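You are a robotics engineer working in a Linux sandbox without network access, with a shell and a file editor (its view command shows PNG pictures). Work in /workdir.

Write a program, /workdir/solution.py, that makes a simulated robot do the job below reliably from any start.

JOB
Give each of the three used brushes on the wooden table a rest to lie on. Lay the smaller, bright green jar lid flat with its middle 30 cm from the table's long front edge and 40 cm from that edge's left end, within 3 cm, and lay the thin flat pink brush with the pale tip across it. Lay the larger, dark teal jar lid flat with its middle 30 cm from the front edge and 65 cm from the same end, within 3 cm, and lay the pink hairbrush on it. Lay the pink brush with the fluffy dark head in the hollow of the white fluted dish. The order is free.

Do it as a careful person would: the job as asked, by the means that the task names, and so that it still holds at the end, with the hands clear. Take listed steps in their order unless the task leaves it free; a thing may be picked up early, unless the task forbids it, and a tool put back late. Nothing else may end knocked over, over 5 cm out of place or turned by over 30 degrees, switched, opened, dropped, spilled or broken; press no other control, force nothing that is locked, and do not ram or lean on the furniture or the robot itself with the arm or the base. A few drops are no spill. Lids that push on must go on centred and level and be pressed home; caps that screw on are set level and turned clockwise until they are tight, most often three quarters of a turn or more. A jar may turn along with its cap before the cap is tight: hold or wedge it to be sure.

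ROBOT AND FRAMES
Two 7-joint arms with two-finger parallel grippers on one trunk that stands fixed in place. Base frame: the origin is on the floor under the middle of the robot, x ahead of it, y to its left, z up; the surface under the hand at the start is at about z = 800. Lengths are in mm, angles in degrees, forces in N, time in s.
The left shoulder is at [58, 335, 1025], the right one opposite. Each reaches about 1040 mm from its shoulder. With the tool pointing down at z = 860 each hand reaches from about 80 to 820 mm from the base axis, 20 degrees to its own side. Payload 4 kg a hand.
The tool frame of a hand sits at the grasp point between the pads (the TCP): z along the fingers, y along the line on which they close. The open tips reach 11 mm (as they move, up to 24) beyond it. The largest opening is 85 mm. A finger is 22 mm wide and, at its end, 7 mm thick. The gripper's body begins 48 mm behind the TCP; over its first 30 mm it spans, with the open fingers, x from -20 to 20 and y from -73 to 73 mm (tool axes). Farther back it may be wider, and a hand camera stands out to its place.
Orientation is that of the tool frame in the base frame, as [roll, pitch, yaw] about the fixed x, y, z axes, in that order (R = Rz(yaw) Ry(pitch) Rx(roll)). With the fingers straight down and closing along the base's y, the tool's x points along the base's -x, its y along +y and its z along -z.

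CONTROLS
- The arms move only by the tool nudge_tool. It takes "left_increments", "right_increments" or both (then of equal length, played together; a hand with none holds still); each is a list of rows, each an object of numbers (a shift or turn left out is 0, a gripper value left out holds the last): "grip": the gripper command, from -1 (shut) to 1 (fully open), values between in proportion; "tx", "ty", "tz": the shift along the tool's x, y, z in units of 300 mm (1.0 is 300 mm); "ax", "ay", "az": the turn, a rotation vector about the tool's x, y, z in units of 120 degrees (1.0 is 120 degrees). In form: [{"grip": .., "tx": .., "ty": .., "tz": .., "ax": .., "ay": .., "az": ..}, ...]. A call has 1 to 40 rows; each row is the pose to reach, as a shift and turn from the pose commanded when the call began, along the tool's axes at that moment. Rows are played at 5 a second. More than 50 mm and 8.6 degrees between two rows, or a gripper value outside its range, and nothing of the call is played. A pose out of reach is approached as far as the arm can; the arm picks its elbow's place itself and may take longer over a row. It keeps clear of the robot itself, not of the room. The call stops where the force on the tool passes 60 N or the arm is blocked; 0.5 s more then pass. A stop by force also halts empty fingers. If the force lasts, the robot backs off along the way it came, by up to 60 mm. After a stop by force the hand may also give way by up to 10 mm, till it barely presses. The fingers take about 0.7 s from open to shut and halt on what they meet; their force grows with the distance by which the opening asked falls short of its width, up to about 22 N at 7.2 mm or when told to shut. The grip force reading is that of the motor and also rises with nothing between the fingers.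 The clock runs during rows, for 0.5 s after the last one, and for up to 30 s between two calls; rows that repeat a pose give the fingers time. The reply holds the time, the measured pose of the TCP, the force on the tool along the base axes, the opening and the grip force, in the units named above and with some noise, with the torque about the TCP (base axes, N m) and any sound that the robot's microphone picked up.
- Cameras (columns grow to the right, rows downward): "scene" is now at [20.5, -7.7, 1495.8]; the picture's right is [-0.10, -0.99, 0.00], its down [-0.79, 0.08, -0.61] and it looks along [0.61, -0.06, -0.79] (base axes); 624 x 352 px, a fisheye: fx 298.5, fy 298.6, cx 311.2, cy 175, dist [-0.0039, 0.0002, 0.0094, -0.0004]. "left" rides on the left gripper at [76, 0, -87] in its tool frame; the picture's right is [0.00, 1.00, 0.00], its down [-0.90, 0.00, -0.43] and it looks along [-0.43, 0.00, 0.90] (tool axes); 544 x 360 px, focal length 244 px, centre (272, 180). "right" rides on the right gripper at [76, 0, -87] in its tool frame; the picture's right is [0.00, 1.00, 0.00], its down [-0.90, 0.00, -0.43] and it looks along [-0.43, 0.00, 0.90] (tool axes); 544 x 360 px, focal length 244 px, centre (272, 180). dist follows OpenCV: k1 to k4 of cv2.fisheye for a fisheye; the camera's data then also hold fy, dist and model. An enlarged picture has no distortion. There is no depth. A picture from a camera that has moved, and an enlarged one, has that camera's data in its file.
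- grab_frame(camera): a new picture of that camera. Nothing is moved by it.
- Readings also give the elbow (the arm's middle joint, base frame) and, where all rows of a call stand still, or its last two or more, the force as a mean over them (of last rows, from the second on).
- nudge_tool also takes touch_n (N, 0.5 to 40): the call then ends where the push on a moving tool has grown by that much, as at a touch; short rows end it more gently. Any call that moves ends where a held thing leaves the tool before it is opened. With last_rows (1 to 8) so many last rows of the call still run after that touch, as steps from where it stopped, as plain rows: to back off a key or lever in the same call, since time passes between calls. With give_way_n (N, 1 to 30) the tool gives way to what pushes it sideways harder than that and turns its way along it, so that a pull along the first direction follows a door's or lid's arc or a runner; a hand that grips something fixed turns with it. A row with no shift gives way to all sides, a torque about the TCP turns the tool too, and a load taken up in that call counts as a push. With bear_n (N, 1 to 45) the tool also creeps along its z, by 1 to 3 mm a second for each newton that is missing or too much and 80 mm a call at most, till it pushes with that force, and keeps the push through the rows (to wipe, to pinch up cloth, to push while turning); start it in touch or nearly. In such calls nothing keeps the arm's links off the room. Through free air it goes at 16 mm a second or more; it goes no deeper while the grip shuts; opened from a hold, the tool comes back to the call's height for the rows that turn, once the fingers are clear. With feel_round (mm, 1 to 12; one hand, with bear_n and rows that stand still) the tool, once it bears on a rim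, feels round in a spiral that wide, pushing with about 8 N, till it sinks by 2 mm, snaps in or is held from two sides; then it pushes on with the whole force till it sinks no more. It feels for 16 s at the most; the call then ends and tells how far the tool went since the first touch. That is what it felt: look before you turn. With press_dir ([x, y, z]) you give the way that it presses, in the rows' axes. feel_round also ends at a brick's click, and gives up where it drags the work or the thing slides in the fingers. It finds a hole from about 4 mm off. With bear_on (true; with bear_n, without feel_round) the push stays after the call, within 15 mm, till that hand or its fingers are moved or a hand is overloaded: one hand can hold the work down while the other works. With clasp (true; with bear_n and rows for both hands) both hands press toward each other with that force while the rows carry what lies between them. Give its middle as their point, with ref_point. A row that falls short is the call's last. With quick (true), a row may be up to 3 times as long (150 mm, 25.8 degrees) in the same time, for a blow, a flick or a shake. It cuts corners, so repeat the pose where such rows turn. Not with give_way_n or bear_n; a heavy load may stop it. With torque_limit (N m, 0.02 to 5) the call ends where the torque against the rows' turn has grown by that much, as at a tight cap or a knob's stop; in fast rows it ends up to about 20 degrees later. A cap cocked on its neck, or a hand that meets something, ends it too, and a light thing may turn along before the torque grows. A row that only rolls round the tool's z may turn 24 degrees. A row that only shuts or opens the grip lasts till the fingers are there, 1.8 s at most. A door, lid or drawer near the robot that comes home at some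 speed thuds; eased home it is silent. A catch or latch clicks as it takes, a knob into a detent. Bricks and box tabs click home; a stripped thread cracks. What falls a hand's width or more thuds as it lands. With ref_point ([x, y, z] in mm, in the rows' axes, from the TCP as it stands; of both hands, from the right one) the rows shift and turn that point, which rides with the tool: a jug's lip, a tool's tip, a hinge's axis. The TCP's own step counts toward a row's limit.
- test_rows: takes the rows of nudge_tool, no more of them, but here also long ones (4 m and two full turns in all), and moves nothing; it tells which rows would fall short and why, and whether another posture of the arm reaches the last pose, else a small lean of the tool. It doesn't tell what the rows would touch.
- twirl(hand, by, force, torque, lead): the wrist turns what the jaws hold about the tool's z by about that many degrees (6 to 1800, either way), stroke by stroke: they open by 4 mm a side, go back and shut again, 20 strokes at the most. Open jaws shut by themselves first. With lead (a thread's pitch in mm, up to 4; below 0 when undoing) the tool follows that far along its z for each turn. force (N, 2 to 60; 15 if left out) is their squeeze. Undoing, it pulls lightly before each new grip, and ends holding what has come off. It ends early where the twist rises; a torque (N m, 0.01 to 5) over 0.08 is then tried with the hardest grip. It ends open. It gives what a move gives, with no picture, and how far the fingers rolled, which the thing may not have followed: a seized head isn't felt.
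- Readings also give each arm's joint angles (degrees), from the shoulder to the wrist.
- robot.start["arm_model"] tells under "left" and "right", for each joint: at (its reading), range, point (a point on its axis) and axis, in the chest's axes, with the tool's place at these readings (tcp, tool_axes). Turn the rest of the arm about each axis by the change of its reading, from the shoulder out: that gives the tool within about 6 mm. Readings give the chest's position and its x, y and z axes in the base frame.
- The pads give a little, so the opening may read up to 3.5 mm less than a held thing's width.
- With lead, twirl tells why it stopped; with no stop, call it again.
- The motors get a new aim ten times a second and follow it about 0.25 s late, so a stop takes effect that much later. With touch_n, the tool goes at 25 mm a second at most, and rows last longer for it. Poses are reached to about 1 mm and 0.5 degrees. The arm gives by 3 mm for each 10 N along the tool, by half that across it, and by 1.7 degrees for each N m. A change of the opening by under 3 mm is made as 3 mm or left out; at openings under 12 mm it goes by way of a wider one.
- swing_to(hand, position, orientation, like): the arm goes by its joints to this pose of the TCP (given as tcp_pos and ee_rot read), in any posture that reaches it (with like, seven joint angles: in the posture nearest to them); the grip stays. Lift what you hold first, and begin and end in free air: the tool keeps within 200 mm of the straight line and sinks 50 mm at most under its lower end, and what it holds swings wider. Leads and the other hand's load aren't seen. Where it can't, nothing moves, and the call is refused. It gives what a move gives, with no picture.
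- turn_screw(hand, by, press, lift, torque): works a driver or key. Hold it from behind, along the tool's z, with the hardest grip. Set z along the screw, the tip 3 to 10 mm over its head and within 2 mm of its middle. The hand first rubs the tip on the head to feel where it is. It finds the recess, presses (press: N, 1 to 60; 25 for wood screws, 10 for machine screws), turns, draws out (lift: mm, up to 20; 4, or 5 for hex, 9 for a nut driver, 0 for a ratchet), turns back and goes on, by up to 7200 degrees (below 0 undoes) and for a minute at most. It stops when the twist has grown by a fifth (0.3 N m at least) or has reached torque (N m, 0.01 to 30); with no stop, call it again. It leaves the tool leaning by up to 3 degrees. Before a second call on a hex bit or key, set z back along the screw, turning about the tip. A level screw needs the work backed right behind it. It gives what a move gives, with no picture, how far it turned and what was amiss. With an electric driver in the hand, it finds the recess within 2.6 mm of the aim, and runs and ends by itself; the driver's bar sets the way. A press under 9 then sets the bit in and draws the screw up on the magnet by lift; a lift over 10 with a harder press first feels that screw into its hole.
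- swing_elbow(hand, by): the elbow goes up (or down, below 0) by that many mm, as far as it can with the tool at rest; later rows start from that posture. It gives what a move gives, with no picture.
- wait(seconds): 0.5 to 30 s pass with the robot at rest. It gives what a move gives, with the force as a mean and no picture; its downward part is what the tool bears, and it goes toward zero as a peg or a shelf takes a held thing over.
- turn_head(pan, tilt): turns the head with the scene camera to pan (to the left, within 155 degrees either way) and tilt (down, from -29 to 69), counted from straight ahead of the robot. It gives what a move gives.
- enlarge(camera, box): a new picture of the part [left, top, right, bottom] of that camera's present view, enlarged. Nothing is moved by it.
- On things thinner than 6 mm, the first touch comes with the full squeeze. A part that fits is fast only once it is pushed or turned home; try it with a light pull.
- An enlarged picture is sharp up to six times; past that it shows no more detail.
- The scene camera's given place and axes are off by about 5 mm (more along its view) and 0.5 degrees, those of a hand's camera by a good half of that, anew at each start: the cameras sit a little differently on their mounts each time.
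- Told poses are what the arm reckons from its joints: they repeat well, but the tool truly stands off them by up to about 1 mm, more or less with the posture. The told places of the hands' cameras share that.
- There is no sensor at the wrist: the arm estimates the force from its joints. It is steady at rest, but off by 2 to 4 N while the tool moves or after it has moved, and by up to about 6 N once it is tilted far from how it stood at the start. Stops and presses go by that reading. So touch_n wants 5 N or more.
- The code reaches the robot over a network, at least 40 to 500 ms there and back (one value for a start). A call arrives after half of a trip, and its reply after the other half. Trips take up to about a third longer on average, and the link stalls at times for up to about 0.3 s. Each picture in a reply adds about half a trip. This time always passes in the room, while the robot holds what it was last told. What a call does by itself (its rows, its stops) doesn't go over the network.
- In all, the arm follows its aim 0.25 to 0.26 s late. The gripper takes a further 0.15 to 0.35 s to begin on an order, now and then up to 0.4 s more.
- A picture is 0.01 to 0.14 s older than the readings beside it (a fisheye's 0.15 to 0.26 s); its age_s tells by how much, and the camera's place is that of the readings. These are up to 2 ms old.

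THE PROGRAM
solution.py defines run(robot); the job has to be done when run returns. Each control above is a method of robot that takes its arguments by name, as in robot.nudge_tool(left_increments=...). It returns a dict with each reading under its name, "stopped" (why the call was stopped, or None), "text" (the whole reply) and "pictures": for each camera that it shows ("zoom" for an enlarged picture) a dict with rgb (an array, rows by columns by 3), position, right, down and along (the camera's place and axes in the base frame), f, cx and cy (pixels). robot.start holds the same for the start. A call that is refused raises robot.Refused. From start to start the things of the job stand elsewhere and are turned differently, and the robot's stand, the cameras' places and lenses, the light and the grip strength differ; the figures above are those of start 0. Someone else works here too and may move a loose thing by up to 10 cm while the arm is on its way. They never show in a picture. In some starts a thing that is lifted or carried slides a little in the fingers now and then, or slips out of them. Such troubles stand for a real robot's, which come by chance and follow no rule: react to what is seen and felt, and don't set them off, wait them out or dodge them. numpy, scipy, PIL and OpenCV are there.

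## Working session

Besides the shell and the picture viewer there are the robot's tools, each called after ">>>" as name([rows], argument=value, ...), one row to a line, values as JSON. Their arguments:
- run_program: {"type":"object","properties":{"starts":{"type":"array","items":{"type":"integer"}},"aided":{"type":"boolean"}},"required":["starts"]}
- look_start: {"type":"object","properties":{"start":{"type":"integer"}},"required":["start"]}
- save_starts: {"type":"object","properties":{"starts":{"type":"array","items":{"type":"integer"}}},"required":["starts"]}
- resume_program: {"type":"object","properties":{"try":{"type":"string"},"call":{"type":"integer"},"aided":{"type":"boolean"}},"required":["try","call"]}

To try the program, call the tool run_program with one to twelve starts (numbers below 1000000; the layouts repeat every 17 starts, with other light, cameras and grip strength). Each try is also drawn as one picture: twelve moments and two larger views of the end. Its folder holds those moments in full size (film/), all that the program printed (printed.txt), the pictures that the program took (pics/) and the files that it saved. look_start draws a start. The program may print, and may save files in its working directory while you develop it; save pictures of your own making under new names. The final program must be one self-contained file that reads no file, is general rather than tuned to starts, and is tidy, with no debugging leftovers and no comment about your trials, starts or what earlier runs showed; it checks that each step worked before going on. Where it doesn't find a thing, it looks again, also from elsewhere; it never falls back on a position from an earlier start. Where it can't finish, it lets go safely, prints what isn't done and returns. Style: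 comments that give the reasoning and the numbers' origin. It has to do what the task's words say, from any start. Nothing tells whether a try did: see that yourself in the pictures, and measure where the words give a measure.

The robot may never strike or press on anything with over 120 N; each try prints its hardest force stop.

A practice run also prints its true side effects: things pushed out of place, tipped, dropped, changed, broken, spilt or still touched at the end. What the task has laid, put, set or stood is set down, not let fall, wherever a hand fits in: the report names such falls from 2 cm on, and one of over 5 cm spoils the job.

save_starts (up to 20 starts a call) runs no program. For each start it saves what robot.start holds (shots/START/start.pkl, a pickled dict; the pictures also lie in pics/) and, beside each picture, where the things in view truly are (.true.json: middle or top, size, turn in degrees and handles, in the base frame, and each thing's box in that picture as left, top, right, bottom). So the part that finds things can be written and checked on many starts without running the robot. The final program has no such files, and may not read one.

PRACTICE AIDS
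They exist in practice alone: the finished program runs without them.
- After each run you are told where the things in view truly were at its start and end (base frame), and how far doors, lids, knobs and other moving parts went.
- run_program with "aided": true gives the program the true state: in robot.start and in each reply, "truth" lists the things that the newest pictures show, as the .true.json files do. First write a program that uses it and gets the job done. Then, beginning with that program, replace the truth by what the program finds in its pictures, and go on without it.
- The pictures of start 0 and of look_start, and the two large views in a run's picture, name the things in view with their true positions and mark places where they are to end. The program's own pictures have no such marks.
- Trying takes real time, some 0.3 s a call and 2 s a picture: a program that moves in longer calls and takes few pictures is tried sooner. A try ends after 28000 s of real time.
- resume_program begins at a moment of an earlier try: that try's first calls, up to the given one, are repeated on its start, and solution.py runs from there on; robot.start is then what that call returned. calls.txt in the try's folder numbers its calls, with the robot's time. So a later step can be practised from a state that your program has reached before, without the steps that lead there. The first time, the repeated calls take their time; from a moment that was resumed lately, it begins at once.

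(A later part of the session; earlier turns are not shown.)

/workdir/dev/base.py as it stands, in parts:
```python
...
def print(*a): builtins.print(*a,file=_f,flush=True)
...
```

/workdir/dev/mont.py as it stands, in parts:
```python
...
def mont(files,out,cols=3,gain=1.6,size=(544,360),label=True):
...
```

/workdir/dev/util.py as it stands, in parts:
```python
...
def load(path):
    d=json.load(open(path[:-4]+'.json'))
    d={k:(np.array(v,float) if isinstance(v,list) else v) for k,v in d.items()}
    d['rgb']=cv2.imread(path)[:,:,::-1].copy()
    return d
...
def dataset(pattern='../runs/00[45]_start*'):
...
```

```bash
cd /workdir && cat dev/util.py dev/mont.py && cat dev/col.py | head -60 && nproc && free -g
```

```text
import cv2,numpy as np,json
def load(path):
    d=json.load(open(path[:-4]+'.json'))
    d={k:(np.array(v,float) if isinstance(v,list) else v) for k,v in d.items()}
    d['rgb']=cv2.imread(path)[:,:,::-1].copy()
    return d
def project(pic,P):
    d=np.asarray(P,float)-pic['position']
    x,y,z=d@pic['right'],d@pic['down'],d@pic['along']
    if pic.get('model')=='fisheye':
        r=np.hypot(x,y)+1e-9; t=np.arctan2(r,z); k=pic['dist']
        td=t*(1+k[0]*t**2+k[1]*t**4+k[2]*t**6+k[3]*t**8)
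        return np.stack([pic['cx']+pic['f']*td*x/r,pic['cy']+pic['fy']*td*y/r],-1)
    z=np.where(z>1,z,1e-6)
    return np.stack([pic['cx']+pic['f']*x/z,pic['cy']+pic['f']*y/z],-1)
def ortho(pic,c,half,z,res):
    xs=c[0]+np.arange(half[0],-half[0],-res); ys=c[1]+np.arange(half[1],-half[1],-res)
    X,Y=np.meshgrid(xs,ys,indexing='ij')
    uv=project(pic,np.stack([X,Y,np.full_like(X,z)],-1)).astype(np.float32)-0.5
    return cv2.remap(pic['rgb'],uv[...,0],uv[...,1],cv2.INTER_CUBIC)
def grid(im,c,half,res,step=20,gain=1.6):
    im=np.clip(im[:,:,::-1]*gain,0,255).astype(np.uint8).copy()
    for x in np.arange(np.ceil((c[0]-half[0])/step)*step,c[0]+half[0],step):
        r=int(round((c[0]+half[0]-x)/res)); cv2.line(im,(0,r),(12,r),(0,255,255)); cv2.putText(im,'%d'%x,(14,r+4),0,.35,(0,255,255))
        for y in np.arange(np.ceil((c[1]-half[1])/step)*step,c[1]+half[1],step):
            q=int(round((c[1]+half[1]-y)/res)); cv2.circle(im,(q,r),1,(255,255,0),-1)
    for y in np.arange(np.ceil((c[1]-half[1])/step)*step,c[1]+half[1],step):
        q=int(round((c[1]+half[1]-y)/res)); cv2.putText(im,'%d'%y,(q-10,12),0,.35,(0,255,255))
    return im
import glob,os
def dataset(pattern='../runs/00[45]_start*'):
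    out=[]
    for d in sorted(glob.glob(pattern)):
        log=json.load(open(d+'/log.json'))
        corner=[e['corner'] for e in log if 'corner' in e]
        log=[e for e in log if 'cam' in e]
        fs=[f for f in sorted(glob.glob(d+'/pics/*.png')) if not os.path.basename(f).startswith('000')]
        if len(fs)!=len(log): print('skip',d,len(fs),len(log)); continue
        for e,f in zip(log,fs): out.append(dict(e,file=f,run=d,corner=corner[0] if corner else None))
    return out
import cv2,numpy as np,sys
def mont(files,out,cols=3,gain=1.6,size=(544,360),label=True):
    ims=[]
    for f in files:
        im=cv2.imread(f) if isinstance(f,str) else f
        s=min(size[0]/im.shape[1],size[1]/im.shape[0])
        im=cv2.resize(im,None,fx=s,fy=s,interpolation=cv2.INTER_AREA if s<1 else cv2.INTER_CUBIC)
        c=np.zeros((size[1],size[0],3),np.uint8); c[:im.shape[0],:im.shape[1]]=np.clip(im*float(gain),0,255)[:size[1],:size[0]]
        if label and isinstance(f,str): cv2.putText(c,'/'.join(f.split('/')[-3::2]),(4,14),0,.45,(0,255,255),1)
        ims.append(c)
    while len(ims)%cols: ims.append(ims[0]*0)
    cv2.imwrite(out,np.vstack([np.hstack(ims[i:i+cols]) for i in range(0,len(ims),cols)]))
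if __name__=='__main__':
    mont(sys.argv[3:],sys.argv[1],int(sys.argv[2]))
from util import *
import collections
D=dataset(); print(len(D))
parts={'flat':{'flat handle':[(u,0,3) for u in range(-70,20,6)],'flat ferrule':[(u,v,3) for u in (33,39,45) for v in (-3,3)],'flat tip':[(u,v,0) for u in (56,62,68) for v in (-4,4)]},
'hair':{'hair handle':[(u,v,-2) for u in range(-100,0,10) for v in (-5,5)],'hair pad':[(u,v,6) for u in range(35,90,10) for v in (-10,0,10)]},
'fluffy':{'fl handle':[(u,0,-6) for u in range(-65,5,6)],'fl ferrule':[(u,0,0) for u in range(20,45,5)],'fl head':[(u,v,2) for u in (62,70,78) for v in (-8,0,8)]},
'green':{'green':[(29*np.cos(a),29*np.sin(a),4) for a in np.arange(0,6.2,.4)],'label':[(16*np.cos(a),16*np.sin(a),4) for a in np.arange(0,6.2,.4)]},
'teal':{'teal':[(31*np.cos(a),31*np.sin(a),4) for a in np.arange(0,6.2,.4)]},
'dish':{'dish':[(r*np.cos(a),r*np.sin(a),z) for a in np.arange(0,6.2,.4) for r,z in ((60,-15),(110,10))]},
'comb':{'comb':[(u,v,2) for u in range(-70,70,10) for v in (-8,8)]}}
R=collections.defaultdict(list); W=[]
for e in D:
    if not (e['tag'].startswith(('hover','corner','survey'))): continue
    p=load(e['file']); im=cv2.GaussianBlur(p['rgb'].astype(np.float32),(0,0),1)+3
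    L=np.log(im); F=np.stack([L[...,0]-L[...,1],L[...,2]-L[...,1],L[...,1]],-1)
    m=(F[...,1]<-.2)&(F[...,0]>-.1)&(F[...,0]<.4)&(F[...,2]>np.log(30))
    w=np.median(F[m],0); W.append((e['cam'],*w,m.mean()))
    for n,t in e['truth'].items():
        for k,pts in parts.get(n,{}).items():
            a=np.radians(t['yaw']); P=np.array(pts)@np.array([[np.cos(a),np.sin(a),0],[-np.sin(a),np.cos(a),0],[0,0,1]])+t['centre']
            uv=project(p,P).astype(int); h,wd=im.shape[:2]
            lim=h if e['cam']=='scene' else 215
            if (uv<0).any() or (uv[:,0]>=wd).any() or (uv[:,1]>=lim).any(): continue
            if e['cam']=='scene' and n not in('dish',):continue
            R[k].append(np.median(F[uv[:,1],uv[:,0]],0)-w)
np.set_printoptions(precision=2,suppress=True)
for c in ('scene','left','right'):
    A=np.array([w[1:] for w in W if w[0]==c]); print(c,len(A),np.percentile(A,[0,50,100],axis=0).T.round(2).tolist())
for k,v in R.items():
    v=np.array(v); print('%-13s'%k,len(v),*[np.percentile(v[:,i],[2,15,50,85,98]) for i in range(3)])
2
               total        used        free      shared  buff/cache   available
Mem:               3           0           3           0           0           3
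Swap:              0           0           0
```

```bash
cd /workdir && ls runs/004_start0 runs/004_start0/pics | head -70 && python3 dev/mont.py pics/m1.png 3 $(ls runs/004_start0/pics/*.png | sed -n 4,15p)
```

```text
runs/004_start0:
calls.txt
film
film.png
log.json
pics
printed.txt
solution.py

runs/004_start0/pics:
000_left.json
000_left.png
000_right.json
000_right.png
000_scene.json
000_scene.png
008_zoom.json
008_zoom.png
009_zoom.json
009_zoom.png
011_left.json
011_left.png
018_right.json
018_right.png
020_right.json
020_right.png
023_right.json
023_right.png
026_right.json
026_right.png
030_right.json
030_right.png
033_right.json
033_right.png
037_right.json
037_right.png
039_right.json
039_right.png
042_right.json
042_right.png
044_right.json
044_right.png
048_right.json
048_right.png
051_right.json
051_right.png
055_right.json
055_right.png
059_right.json
059_right.png
061_right.json
061_right.png
063_right.json
063_right.png
066_right.json
066_right.png
069_right.json
069_right.png
073_right.json
073_right.png
077_right.json
077_right.png
080_right.json
080_right.png
087_left.json
087_left.png
089_left.json
089_left.png
092_left.json
092_left.png
```

View /workdir/pics/m1.png

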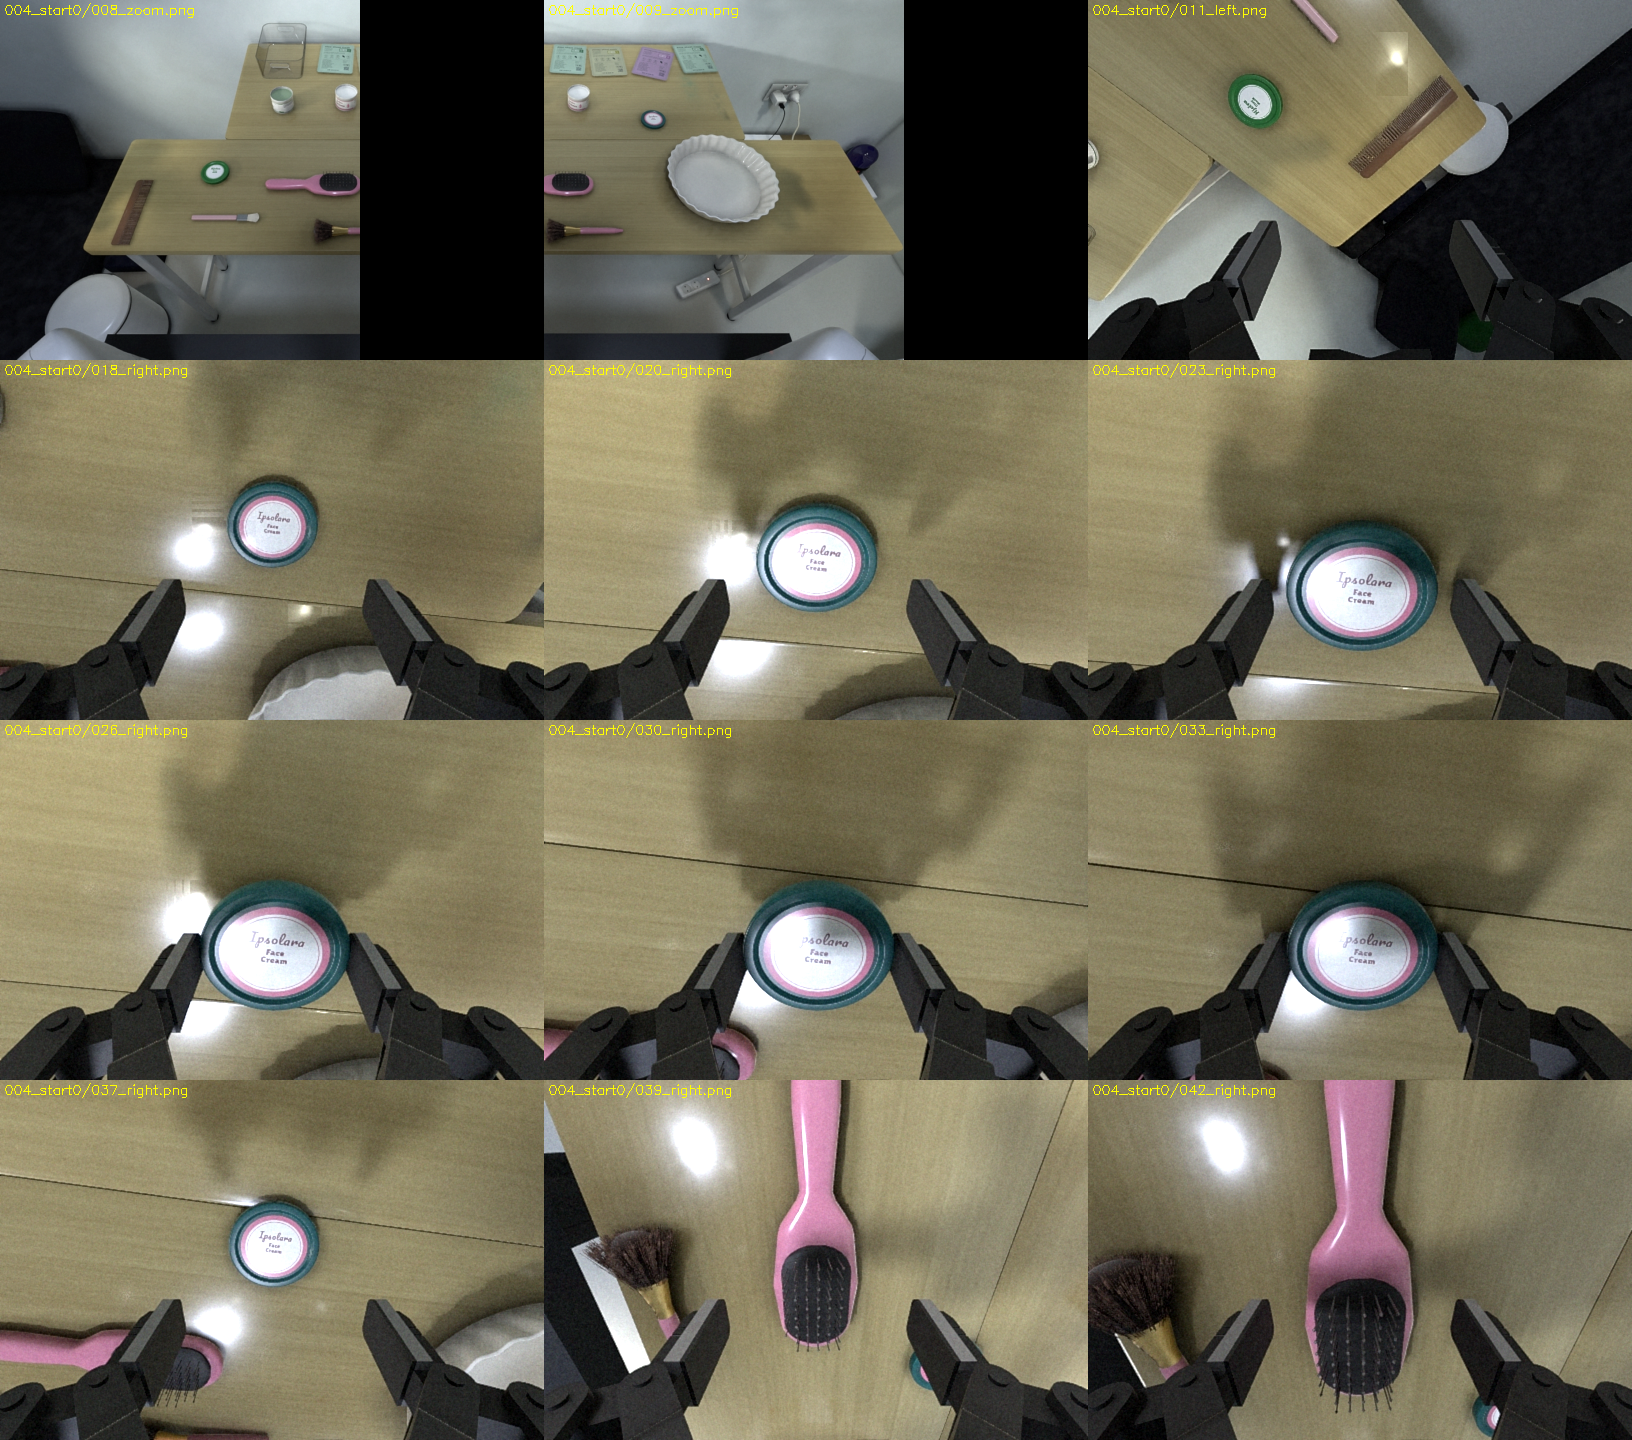

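```bash
mkdir -p /workdir/dev && cd /workdir/dev && cat > cls.py <<'EOF'
from util import *
from mont import mont
import sys
def ramp(x,a,b): return np.clip((x-a)/(b-a),0,1)
def colours(rgb):
    log=np.log(cv2.GaussianBlur(rgb.astype(np.float32),(0,0),0.8)+3)
    red,blue,light=log[...,0]-log[...,1],log[...,2]-log[...,1],log[...,1]
    wood=(blue<-.2)&(red>-.1)&(red<.4)&(light>np.log(30))
    red,blue,light=[x-np.median(x[wood]) for x in (red,blue,light)]
    rosy=red+.35*blue
    dark=ramp(-light,.6,.95)
    cool=ramp(blue,.1,.2)
    return dict(
      wood=(1-cool)*ramp(rosy,-.22,-.12)*(1-ramp(-light,1.,1.4)),
      pink=ramp(rosy,.24,.34)*cool*(1-ramp(-light,.9,1.3)),
      blush=ramp(rosy,.07,.14)*ramp(-rosy,-.45,-.33)*cool*(1-dark),
      green=ramp(-rosy,.14,.3)*(1-cool),
      teal=ramp(-rosy,.08,.18)*cool,
      pale=ramp(-abs(rosy),-.16,-.08)*cool*(1-dark),
      dark=dark)
COL=dict(wood=(40,90,120),pink=(160,0,255),blush=(255,150,255),green=(0,255,0),teal=(255,200,0),pale=(200,200,200),dark=(120,0,0))
def show(f):
    p=load(f); c=colours(p['rgb']); o=sum(c[k][...,None]*np.array(COL[k]) for k in c)
    return np.clip(o,0,255).astype(np.uint8)
if __name__=='__main__':
    D=dataset(); rs=np.random.RandomState(int(sys.argv[2]))
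    E=[e for e in D if e['tag'].startswith(tuple(sys.argv[1].split(',')))]
    E=[E[i] for i in rs.permutation(len(E))[:8]]
    ims=[]
    for e in E: ims+=[np.clip(cv2.imread(e['file'])*1.4,0,255).astype(np.uint8),show(e['file'])]
    mont(ims,'../pics/m1.png',4,gain=1,size=(460,400) if 'surv' in sys.argv[1] else (460,305))
EOF
python3 cls.py survey,end 0; cp ../pics/m1.png ../pics/m2.png; python3 cls.py left,hover,over 1
```

```text
(no output)
```

View /workdir/pics/m2.png

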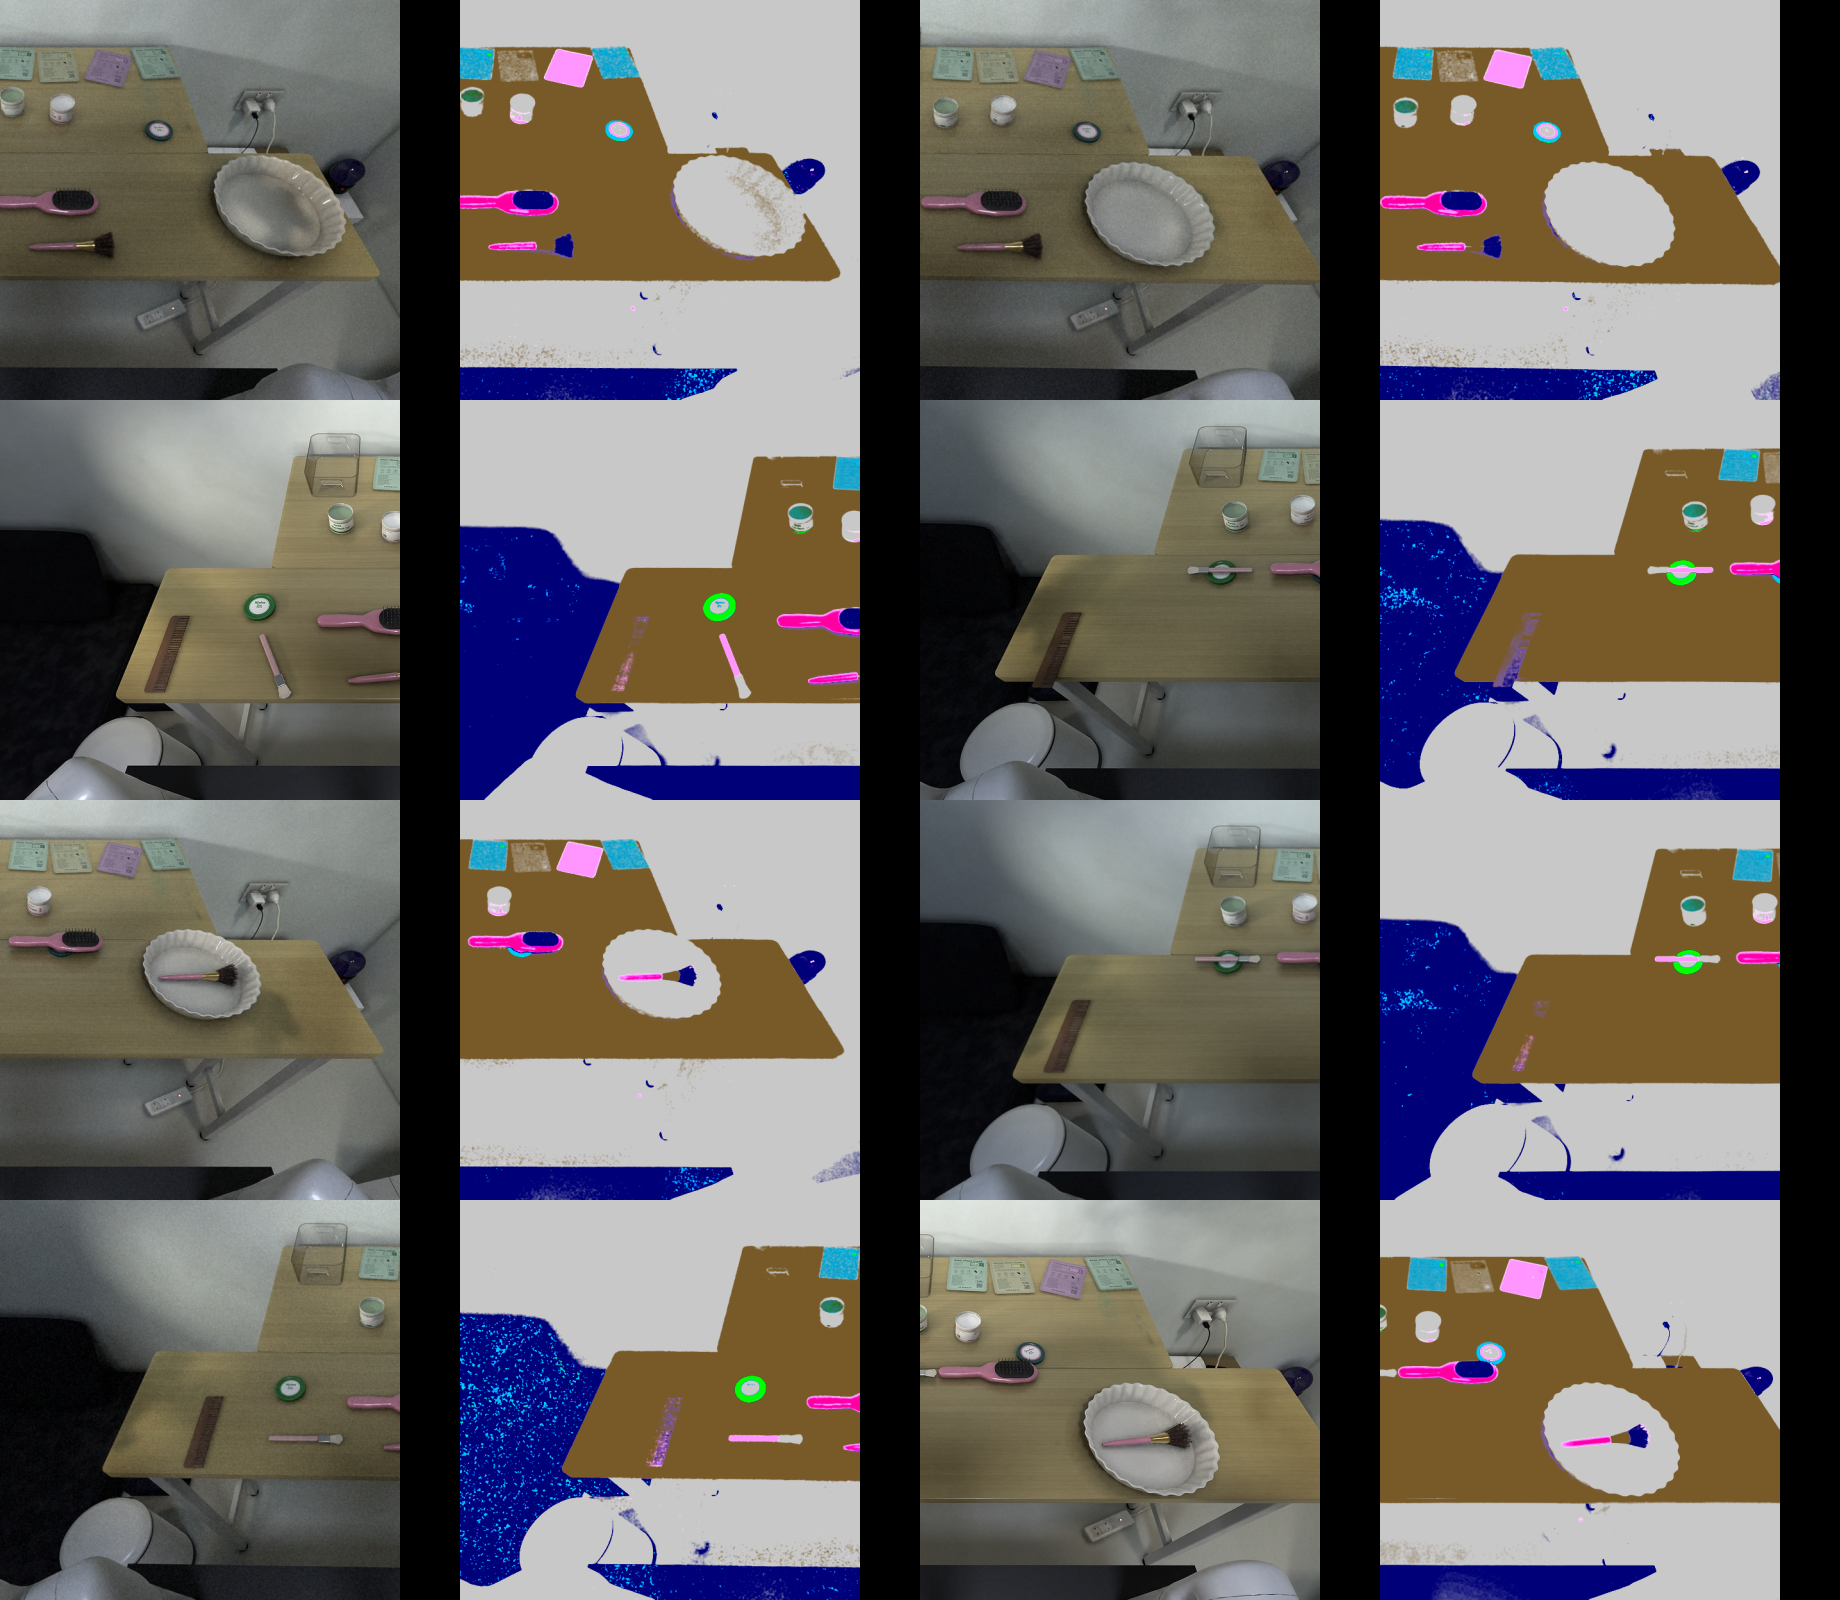

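View /workdir/pics/m1.png

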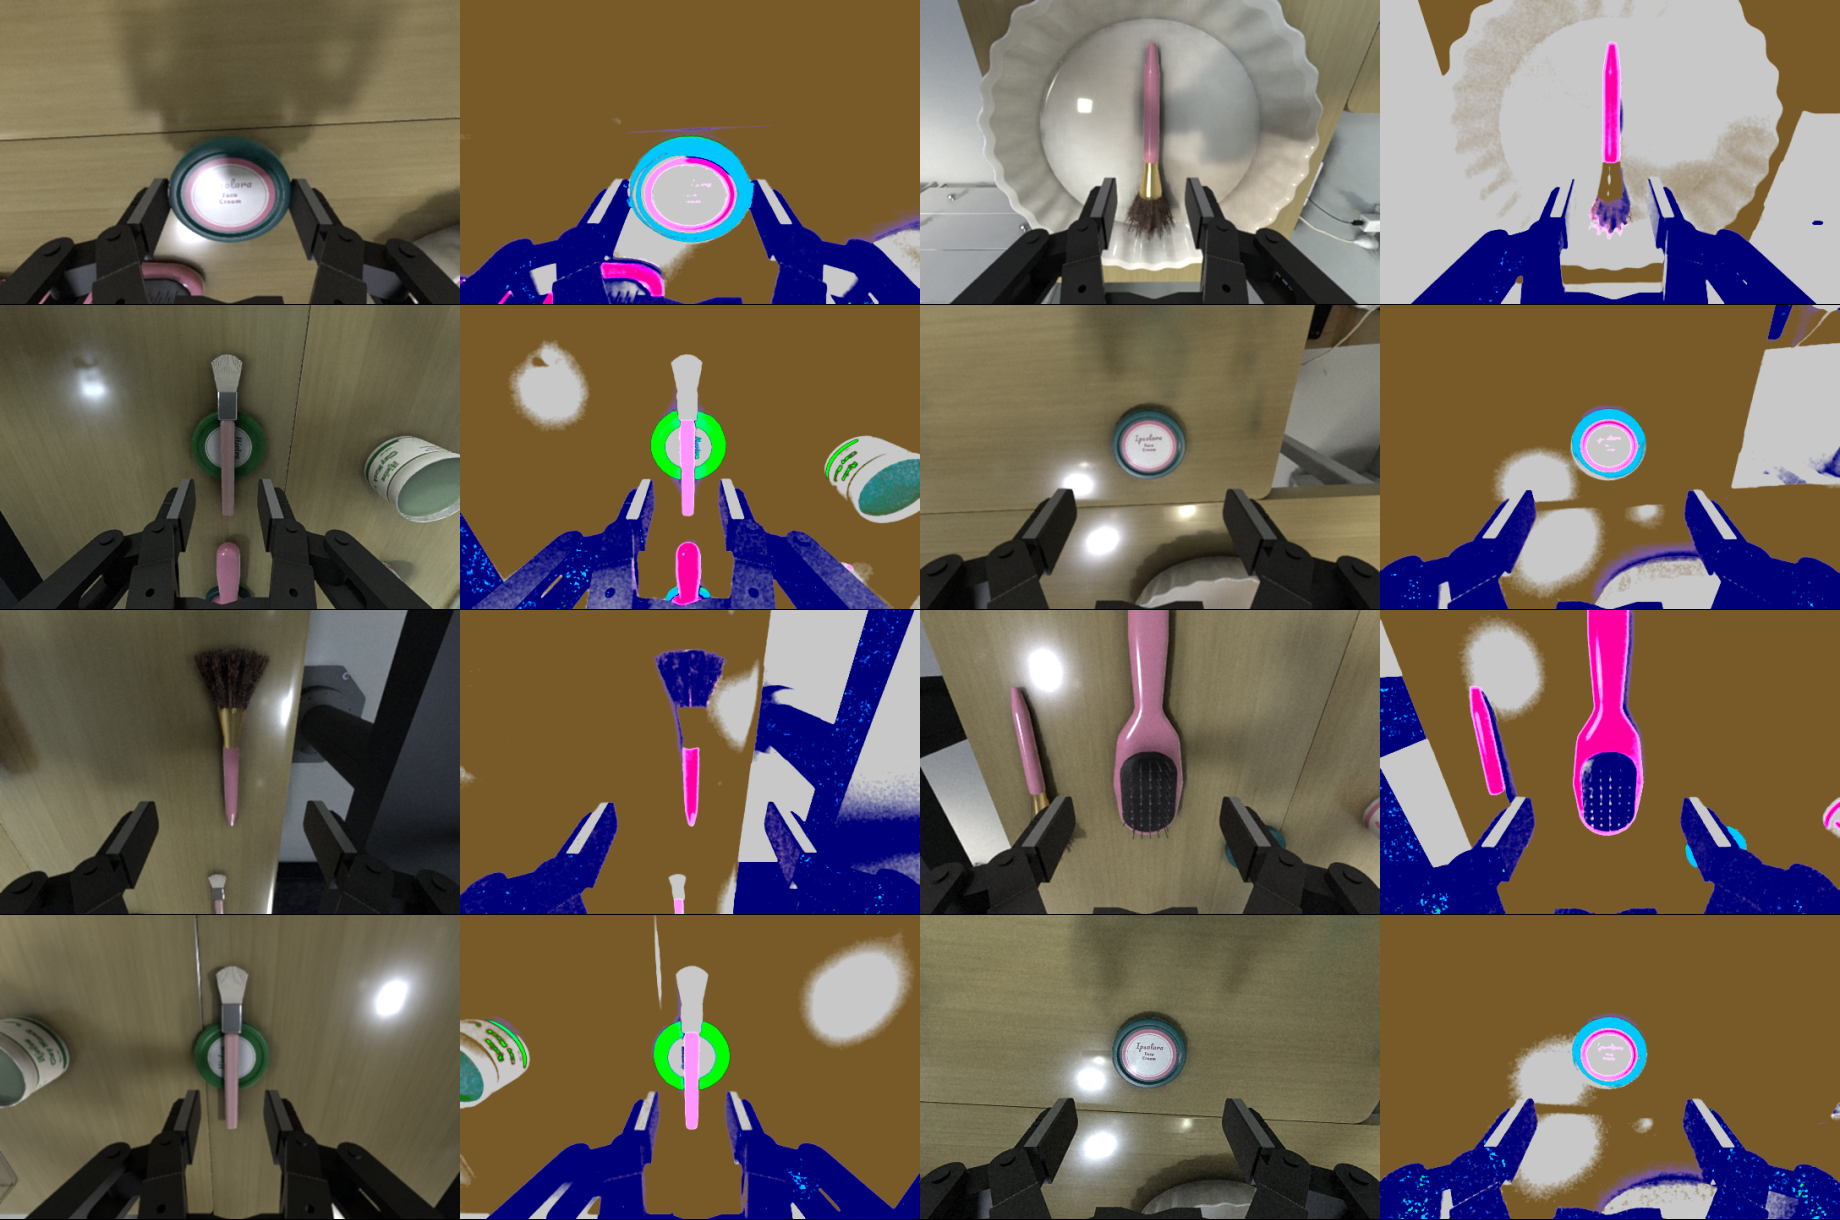

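```bash
cd /workdir/dev && python3 - <<'EOF'
from util import *
import collections
D=dataset()
last={}
for e in D:
    for n,t in e['truth'].items():
        k=(e['run'],n)
        if n in ('green','teal','flat','hair','fluffy'): continue
        if k in last and np.linalg.norm(np.array(last[k][0]['centre'])-t['centre'])>5 and 'jar' not in n: print(k,last[k][1],last[k][0]['centre'],'->',e['tag'],t['centre'],t['yaw'])
        last[k]=(t,e['tag'])
print(set(k[1] for k in last))
for r in sorted(set(e['run'] for e in D)):
    es=[e for e in D if e['run']==r]
    print(r,[ (np.array(t['centre'][:2])-es[0]['corner']).round().tolist() for e in (es[0],es[1],es[-2],es[-1]) for n,t in e['truth'].items() if 'jar' in n])
EOF
```

```text
('../runs/004_start0', 'face mask sachet') lifted teal [1011.0, -10.0, 802.0] -> over teal [989.0, -294.0, 802.0] -110.0
('../runs/004_start0', 'face mask sachet') left hair [989.0, -294.0, 802.0] -> over green [1011.0, -10.0, 802.0] -94.0
('../runs/004_start1', 'face mask sachet') left hair [1061.0, -10.0, 802.0] -> over green [1050.0, -139.0, 802.0] -87.0
{'dish', 'clear organiser bin', 'clay mask jar', 'comb', 'face mask sachet', 'face cream jar'}
../runs/004_start0 []
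../runs/004_start1 []
../runs/005_start11 []
../runs/005_start12 []
../runs/005_start14 []
../runs/005_start16 []
../runs/005_start2 []
../runs/005_start3 []
../runs/005_start4 []
../runs/005_start5 []
../runs/005_start6 []
../runs/005_start7 []
../runs/005_start8 []
../runs/005_start9 []
```

```bash
cd /workdir/dev && python3 - <<'EOF'
from util import *
from mont import mont
D=dataset(); rs=np.random.RandomState(0)
E=[e for e in D if e['tag'].startswith(('survey','end'))]
e=E[rs.permutation(len(E))[3]]; print(e['file'],e['tag'],e['corner'])
es=[x for x in D if x['run']==e['run']]
for x in es:
    if 'comb' in x['truth']: print(x['tag'],x['truth']['comb'])
for r in sorted(set(e['run'] for e in D)):
    J={}
    for x in D:
        if x['run']==r:
            for n,t in x['truth'].items():
                if 'jar' in n: J.setdefault(n,set()).add(tuple((np.array(t['centre'][:2])-x['corner']).round().tolist()))
    print(r,J)
mont([es[0]['file'],es[2]['file'],e['file']],'../pics/m1.png',3,size=(600,600))
EOF
```

```text
../runs/005_start2/pics/137_zoom.png end [285.0, 571.0]
survey {'name': 'comb', 'centre': [385.0, 490.0, 802.0], 'size': [175.0, 40.0, 4.0], 'yaw': 0.0, 'tilt': 0, 'foot_top_z': [800.0, 804.0]}
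survey {'name': 'comb', 'centre': [385.0, 490.0, 802.0], 'size': [175.0, 40.0, 4.0], 'yaw': 0.0, 'tilt': 0, 'foot_top_z': [800.0, 804.0]}
corner {'name': 'comb', 'centre': [385.0, 490.0, 802.0], 'size': [175.0, 40.0, 4.0], 'yaw': 0.0, 'tilt': 0, 'foot_top_z': [800.0, 804.0]}
hover teal {'name': 'comb', 'centre': [385.0, 490.0, 802.0], 'size': [175.0, 40.0, 4.0], 'yaw': 0.0, 'tilt': 0, 'foot_top_z': [800.0, 804.0]}
near teal {'name': 'comb', 'centre': [385.0, 490.0, 802.0], 'size': [175.0, 40.0, 4.0], 'yaw': 0.0, 'tilt': 0, 'foot_top_z': [800.0, 804.0]}
around teal {'name': 'comb', 'centre': [385.0, 490.0, 802.0], 'size': [175.0, 40.0, 4.0], 'yaw': 0.0, 'tilt': 0, 'foot_top_z': [800.0, 804.0]}
lifted teal {'name': 'comb', 'centre': [385.0, 490.0, 802.0], 'size': [175.0, 40.0, 4.0], 'yaw': 0.0, 'tilt': 0, 'foot_top_z': [800.0, 804.0]}
over teal {'name': 'comb', 'centre': [385.0, 490.0, 802.0], 'size': [175.0, 40.0, 4.0], 'yaw': 0.0, 'tilt': 0, 'foot_top_z': [800.0, 804.0]}
down teal {'name': 'comb', 'centre': [385.0, 490.0, 802.0], 'size': [175.0, 40.0, 4.0], 'yaw': 0.0, 'tilt': 0, 'foot_top_z': [800.0, 804.0]}
left teal {'name': 'comb', 'centre': [385.0, 490.0, 802.0], 'size': [175.0, 40.0, 4.0], 'yaw': 0.0, 'tilt': 0, 'foot_top_z': [800.0, 804.0]}
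hover hair {'name': 'comb', 'centre': [385.0, 490.0, 802.0], 'size': [175.0, 40.0, 4.0], 'yaw': 0.0, 'tilt': 0, 'foot_top_z': [800.0, 804.0]}
near hair {'name': 'comb', 'centre': [385.0, 490.0, 802.0], 'size': [175.0, 40.0, 4.0], 'yaw': 0.0, 'tilt': 0, 'foot_top_z': [800.0, 804.0]}
around hair {'name': 'comb', 'centre': [385.0, 490.0, 802.0], 'size': [175.0, 40.0, 4.0], 'yaw': 0.0, 'tilt': 0, 'foot_top_z': [800.0, 804.0]}
lifted hair {'name': 'comb', 'centre': [385.0, 490.0, 802.0], 'size': [175.0, 40.0, 4.0], 'yaw': 0.0, 'tilt': 0, 'foot_top_z': [800.0, 804.0]}
over hair {'name': 'comb', 'centre': [385.0, 490.0, 802.0], 'size': [175.0, 40.0, 4.0], 'yaw': 0.0, 'tilt': 0, 'foot_top_z': [800.0, 804.0]}
down hair {'name': 'comb', 'centre': [385.0, 490.0, 802.0], 'size': [175.0, 40.0, 4.0], 'yaw': 0.0, 'tilt': 0, 'foot_top_z': [800.0, 804.0]}
left hair {'name': 'comb', 'centre': [385.0, 490.0, 802.0], 'size': [175.0, 40.0, 4.0], 'yaw': 0.0, 'tilt': 0, 'foot_top_z': [800.0, 804.0]}
hover fluffy {'name': 'comb', 'centre': [385.0, 490.0, 802.0], 'size': [175.0, 40.0, 4.0], 'yaw': 0.0, 'tilt': 0, 'foot_top_z': [800.0, 804.0]}
near fluffy {'name': 'comb', 'centre': [385.0, 490.0, 802.0], 'size': [175.0, 40.0, 4.0], 'yaw': 0.0, 'tilt': 0, 'foot_top_z': [800.0, 804.0]}
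around fluffy {'name': 'comb', 'centre': [385.0, 490.0, 802.0], 'size': [175.0, 40.0, 4.0], 'yaw': 0.0, 'tilt': 0, 'foot_top_z': [800.0, 804.0]}
lifted fluffy {'name': 'comb', 'centre': [385.0, 490.0, 802.0], 'size': [175.0, 40.0, 4.0], 'yaw': 0.0, 'tilt': 0, 'foot_top_z': [800.0, 804.0]}
over fluffy {'name': 'comb', 'centre': [385.0, 490.0, 802.0], 'size': [175.0, 40.0, 4.0], 'yaw': 0.0, 'tilt': 0, 'foot_top_z': [800.0, 804.0]}
down fluffy {'name': 'comb', 'centre': [385.0, 490.0, 802.0], 'size': [175.0, 40.0, 4.0], 'yaw': 0.0, 'tilt': 0, 'foot_top_z': [800.0, 804.0]}
left fluffy {'name': 'comb', 'centre': [385.0, 490.0, 802.0], 'size': [175.0, 40.0, 4.0], 'yaw': 0.0, 'tilt': 0, 'foot_top_z': [800.0, 804.0]}
hover green {'name': 'comb', 'centre': [385.0, 490.0, 802.0], 'size': [175.0, 40.0, 4.0], 'yaw': 0.0, 'tilt': 0, 'foot_top_z': [800.0, 804.0]}
near green {'name': 'comb', 'centre': [385.0, 490.0, 802.0], 'size': [175.0, 40.0, 4.0], 'yaw': 0.0, 'tilt': 0, 'foot_top_z': [800.0, 804.0]}
around green {'name': 'comb', 'centre': [385.0, 490.0, 802.0], 'size': [175.0, 40.0, 4.0], 'yaw': 0.0, 'tilt': 0, 'foot_top_z': [800.0, 804.0]}
lifted green {'name': 'comb', 'centre': [385.0, 490.0, 802.0], 'size': [175.0, 40.0, 4.0], 'yaw': 0.0, 'tilt': 0, 'foot_top_z': [800.0, 804.0]}
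over green {'name': 'comb', 'centre': [385.0, 490.0, 802.0], 'size': [175.0, 40.0, 4.0], 'yaw': 0.0, 'tilt': 0, 'foot_top_z': [800.0, 804.0]}
down green {'name': 'comb', 'centre': [385.0, 490.0, 802.0], 'size': [175.0, 40.0, 4.0], 'yaw': 0.0, 'tilt': 0, 'foot_top_z': [800.0, 804.0]}
left green {'name': 'comb', 'centre': [385.0, 490.0, 802.0], 'size': [175.0, 40.0, 4.0], 'yaw': 0.0, 'tilt': 0, 'foot_top_z': [800.0, 804.0]}
hover flat {'name': 'comb', 'centre': [385.0, 490.0, 802.0], 'size': [175.0, 40.0, 4.0], 'yaw': 0.0, 'tilt': 0, 'foot_top_z': [800.0, 804.0]}
near flat {'name': 'comb', 'centre': [385.0, 490.0, 802.0], 'size': [175.0, 40.0, 4.0], 'yaw': 0.0, 'tilt': 0, 'foot_top_z': [800.0, 804.0]}
hover flat {'name': 'comb', 'centre': [385.0, 490.0, 802.0], 'size': [175.0, 40.0, 4.0], 'yaw': 0.0, 'tilt': 0, 'foot_top_z': [800.0, 804.0]}
near flat {'name': 'comb', 'centre': [385.0, 490.0, 802.0], 'size': [175.0, 40.0, 4.0], 'yaw': 0.0, 'tilt': 0, 'foot_top_z': [800.0, 804.0]}
around flat {'name': 'comb', 'centre': [385.0, 490.0, 802.0], 'size': [175.0, 40.0, 4.0], 'yaw': 0.0, 'tilt': 0, 'foot_top_z': [800.0, 804.0]}
lifted flat {'name': 'comb', 'centre': [385.0, 490.0, 802.0], 'size': [175.0, 40.0, 4.0], 'yaw': 0.0, 'tilt': 0, 'foot_top_z': [800.0, 804.0]}
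over flat {'name': 'comb', 'centre': [385.0, 490.0, 802.0], 'size': [175.0, 40.0, 4.0], 'yaw': 0.0, 'tilt': 0, 'foot_top_z': [800.0, 804.0]}
down flat {'name': 'comb', 'centre': [385.0, 490.0, 802.0], 'size': [175.0, 40.0, 4.0], 'yaw': 0.0, 'tilt': 0, 'foot_top_z': [800.0, 804.0]}
left flat {'name': 'comb', 'centre': [385.0, 490.0, 802.0], 'size': [175.0, 40.0, 4.0], 'yaw': 0.0, 'tilt': 0, 'foot_top_z': [800.0, 804.0]}
end {'name': 'comb', 'centre': [385.0, 490.0, 802.0], 'size': [175.0, 40.0, 4.0], 'yaw': 0.0, 'tilt': 0, 'foot_top_z': [800.0, 804.0]}
end {'name': 'comb', 'centre': [385.0, 490.0, 802.0], 'size': [175.0, 40.0, 4.0], 'yaw': 0.0, 'tilt': 0, 'foot_top_z': [800.0, 804.0]}
../runs/004_start0 {'face cream jar': {(467.0, -587.0)}, 'clay mask jar': {(456.0, -402.0)}}
../runs/004_start1 {'face cream jar': {(450.0, -549.0)}, 'clay mask jar': {(449.0, -436.0)}}
../runs/005_start11 {'face cream jar': {(443.0, -596.0)}, 'clay mask jar': {(426.0, -402.0)}}
../runs/005_start12 {'face cream jar': {(469.0, -596.0)}, 'clay mask jar': {(487.0, -407.0)}}
../runs/005_start14 {'face cream jar': {(471.0, -557.0)}, 'clay mask jar': {(470.0, -421.0)}}
../runs/005_start16 {'face cream jar': {(477.0, -562.0)}, 'clay mask jar': {(475.0, -436.0)}}
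../runs/005_start2 {'face cream jar': {(495.0, -596.0)}, 'clay mask jar': {(470.0, -421.0)}}
../runs/005_start3 {'face cream jar': {(453.0, -547.0)}, 'clay mask jar': {(449.0, -416.0)}}
../runs/005_start4 {'face cream jar': {(455.0, -585.0)}, 'clay mask jar': {(444.0, -435.0)}}
../runs/005_start5 {'face cream jar': {(442.0, -568.0)}, 'clay mask jar': {(470.0, -421.0)}}
../runs/005_start6 {'face cream jar': {(441.0, -557.0)}, 'clay mask jar': {(470.0, -421.0)}}
../runs/005_start7 {'face cream jar': {(458.0, -552.0)}, 'clay mask jar': {(485.0, -421.0)}}
../runs/005_start8 {'face cream jar': {(480.0, -581.0)}, 'clay mask jar': {(470.0, -421.0)}}
../runs/005_start9 {'face cream jar': {(446.0, -598.0)}, 'clay mask jar': {(452.0, -429.0)}}
```

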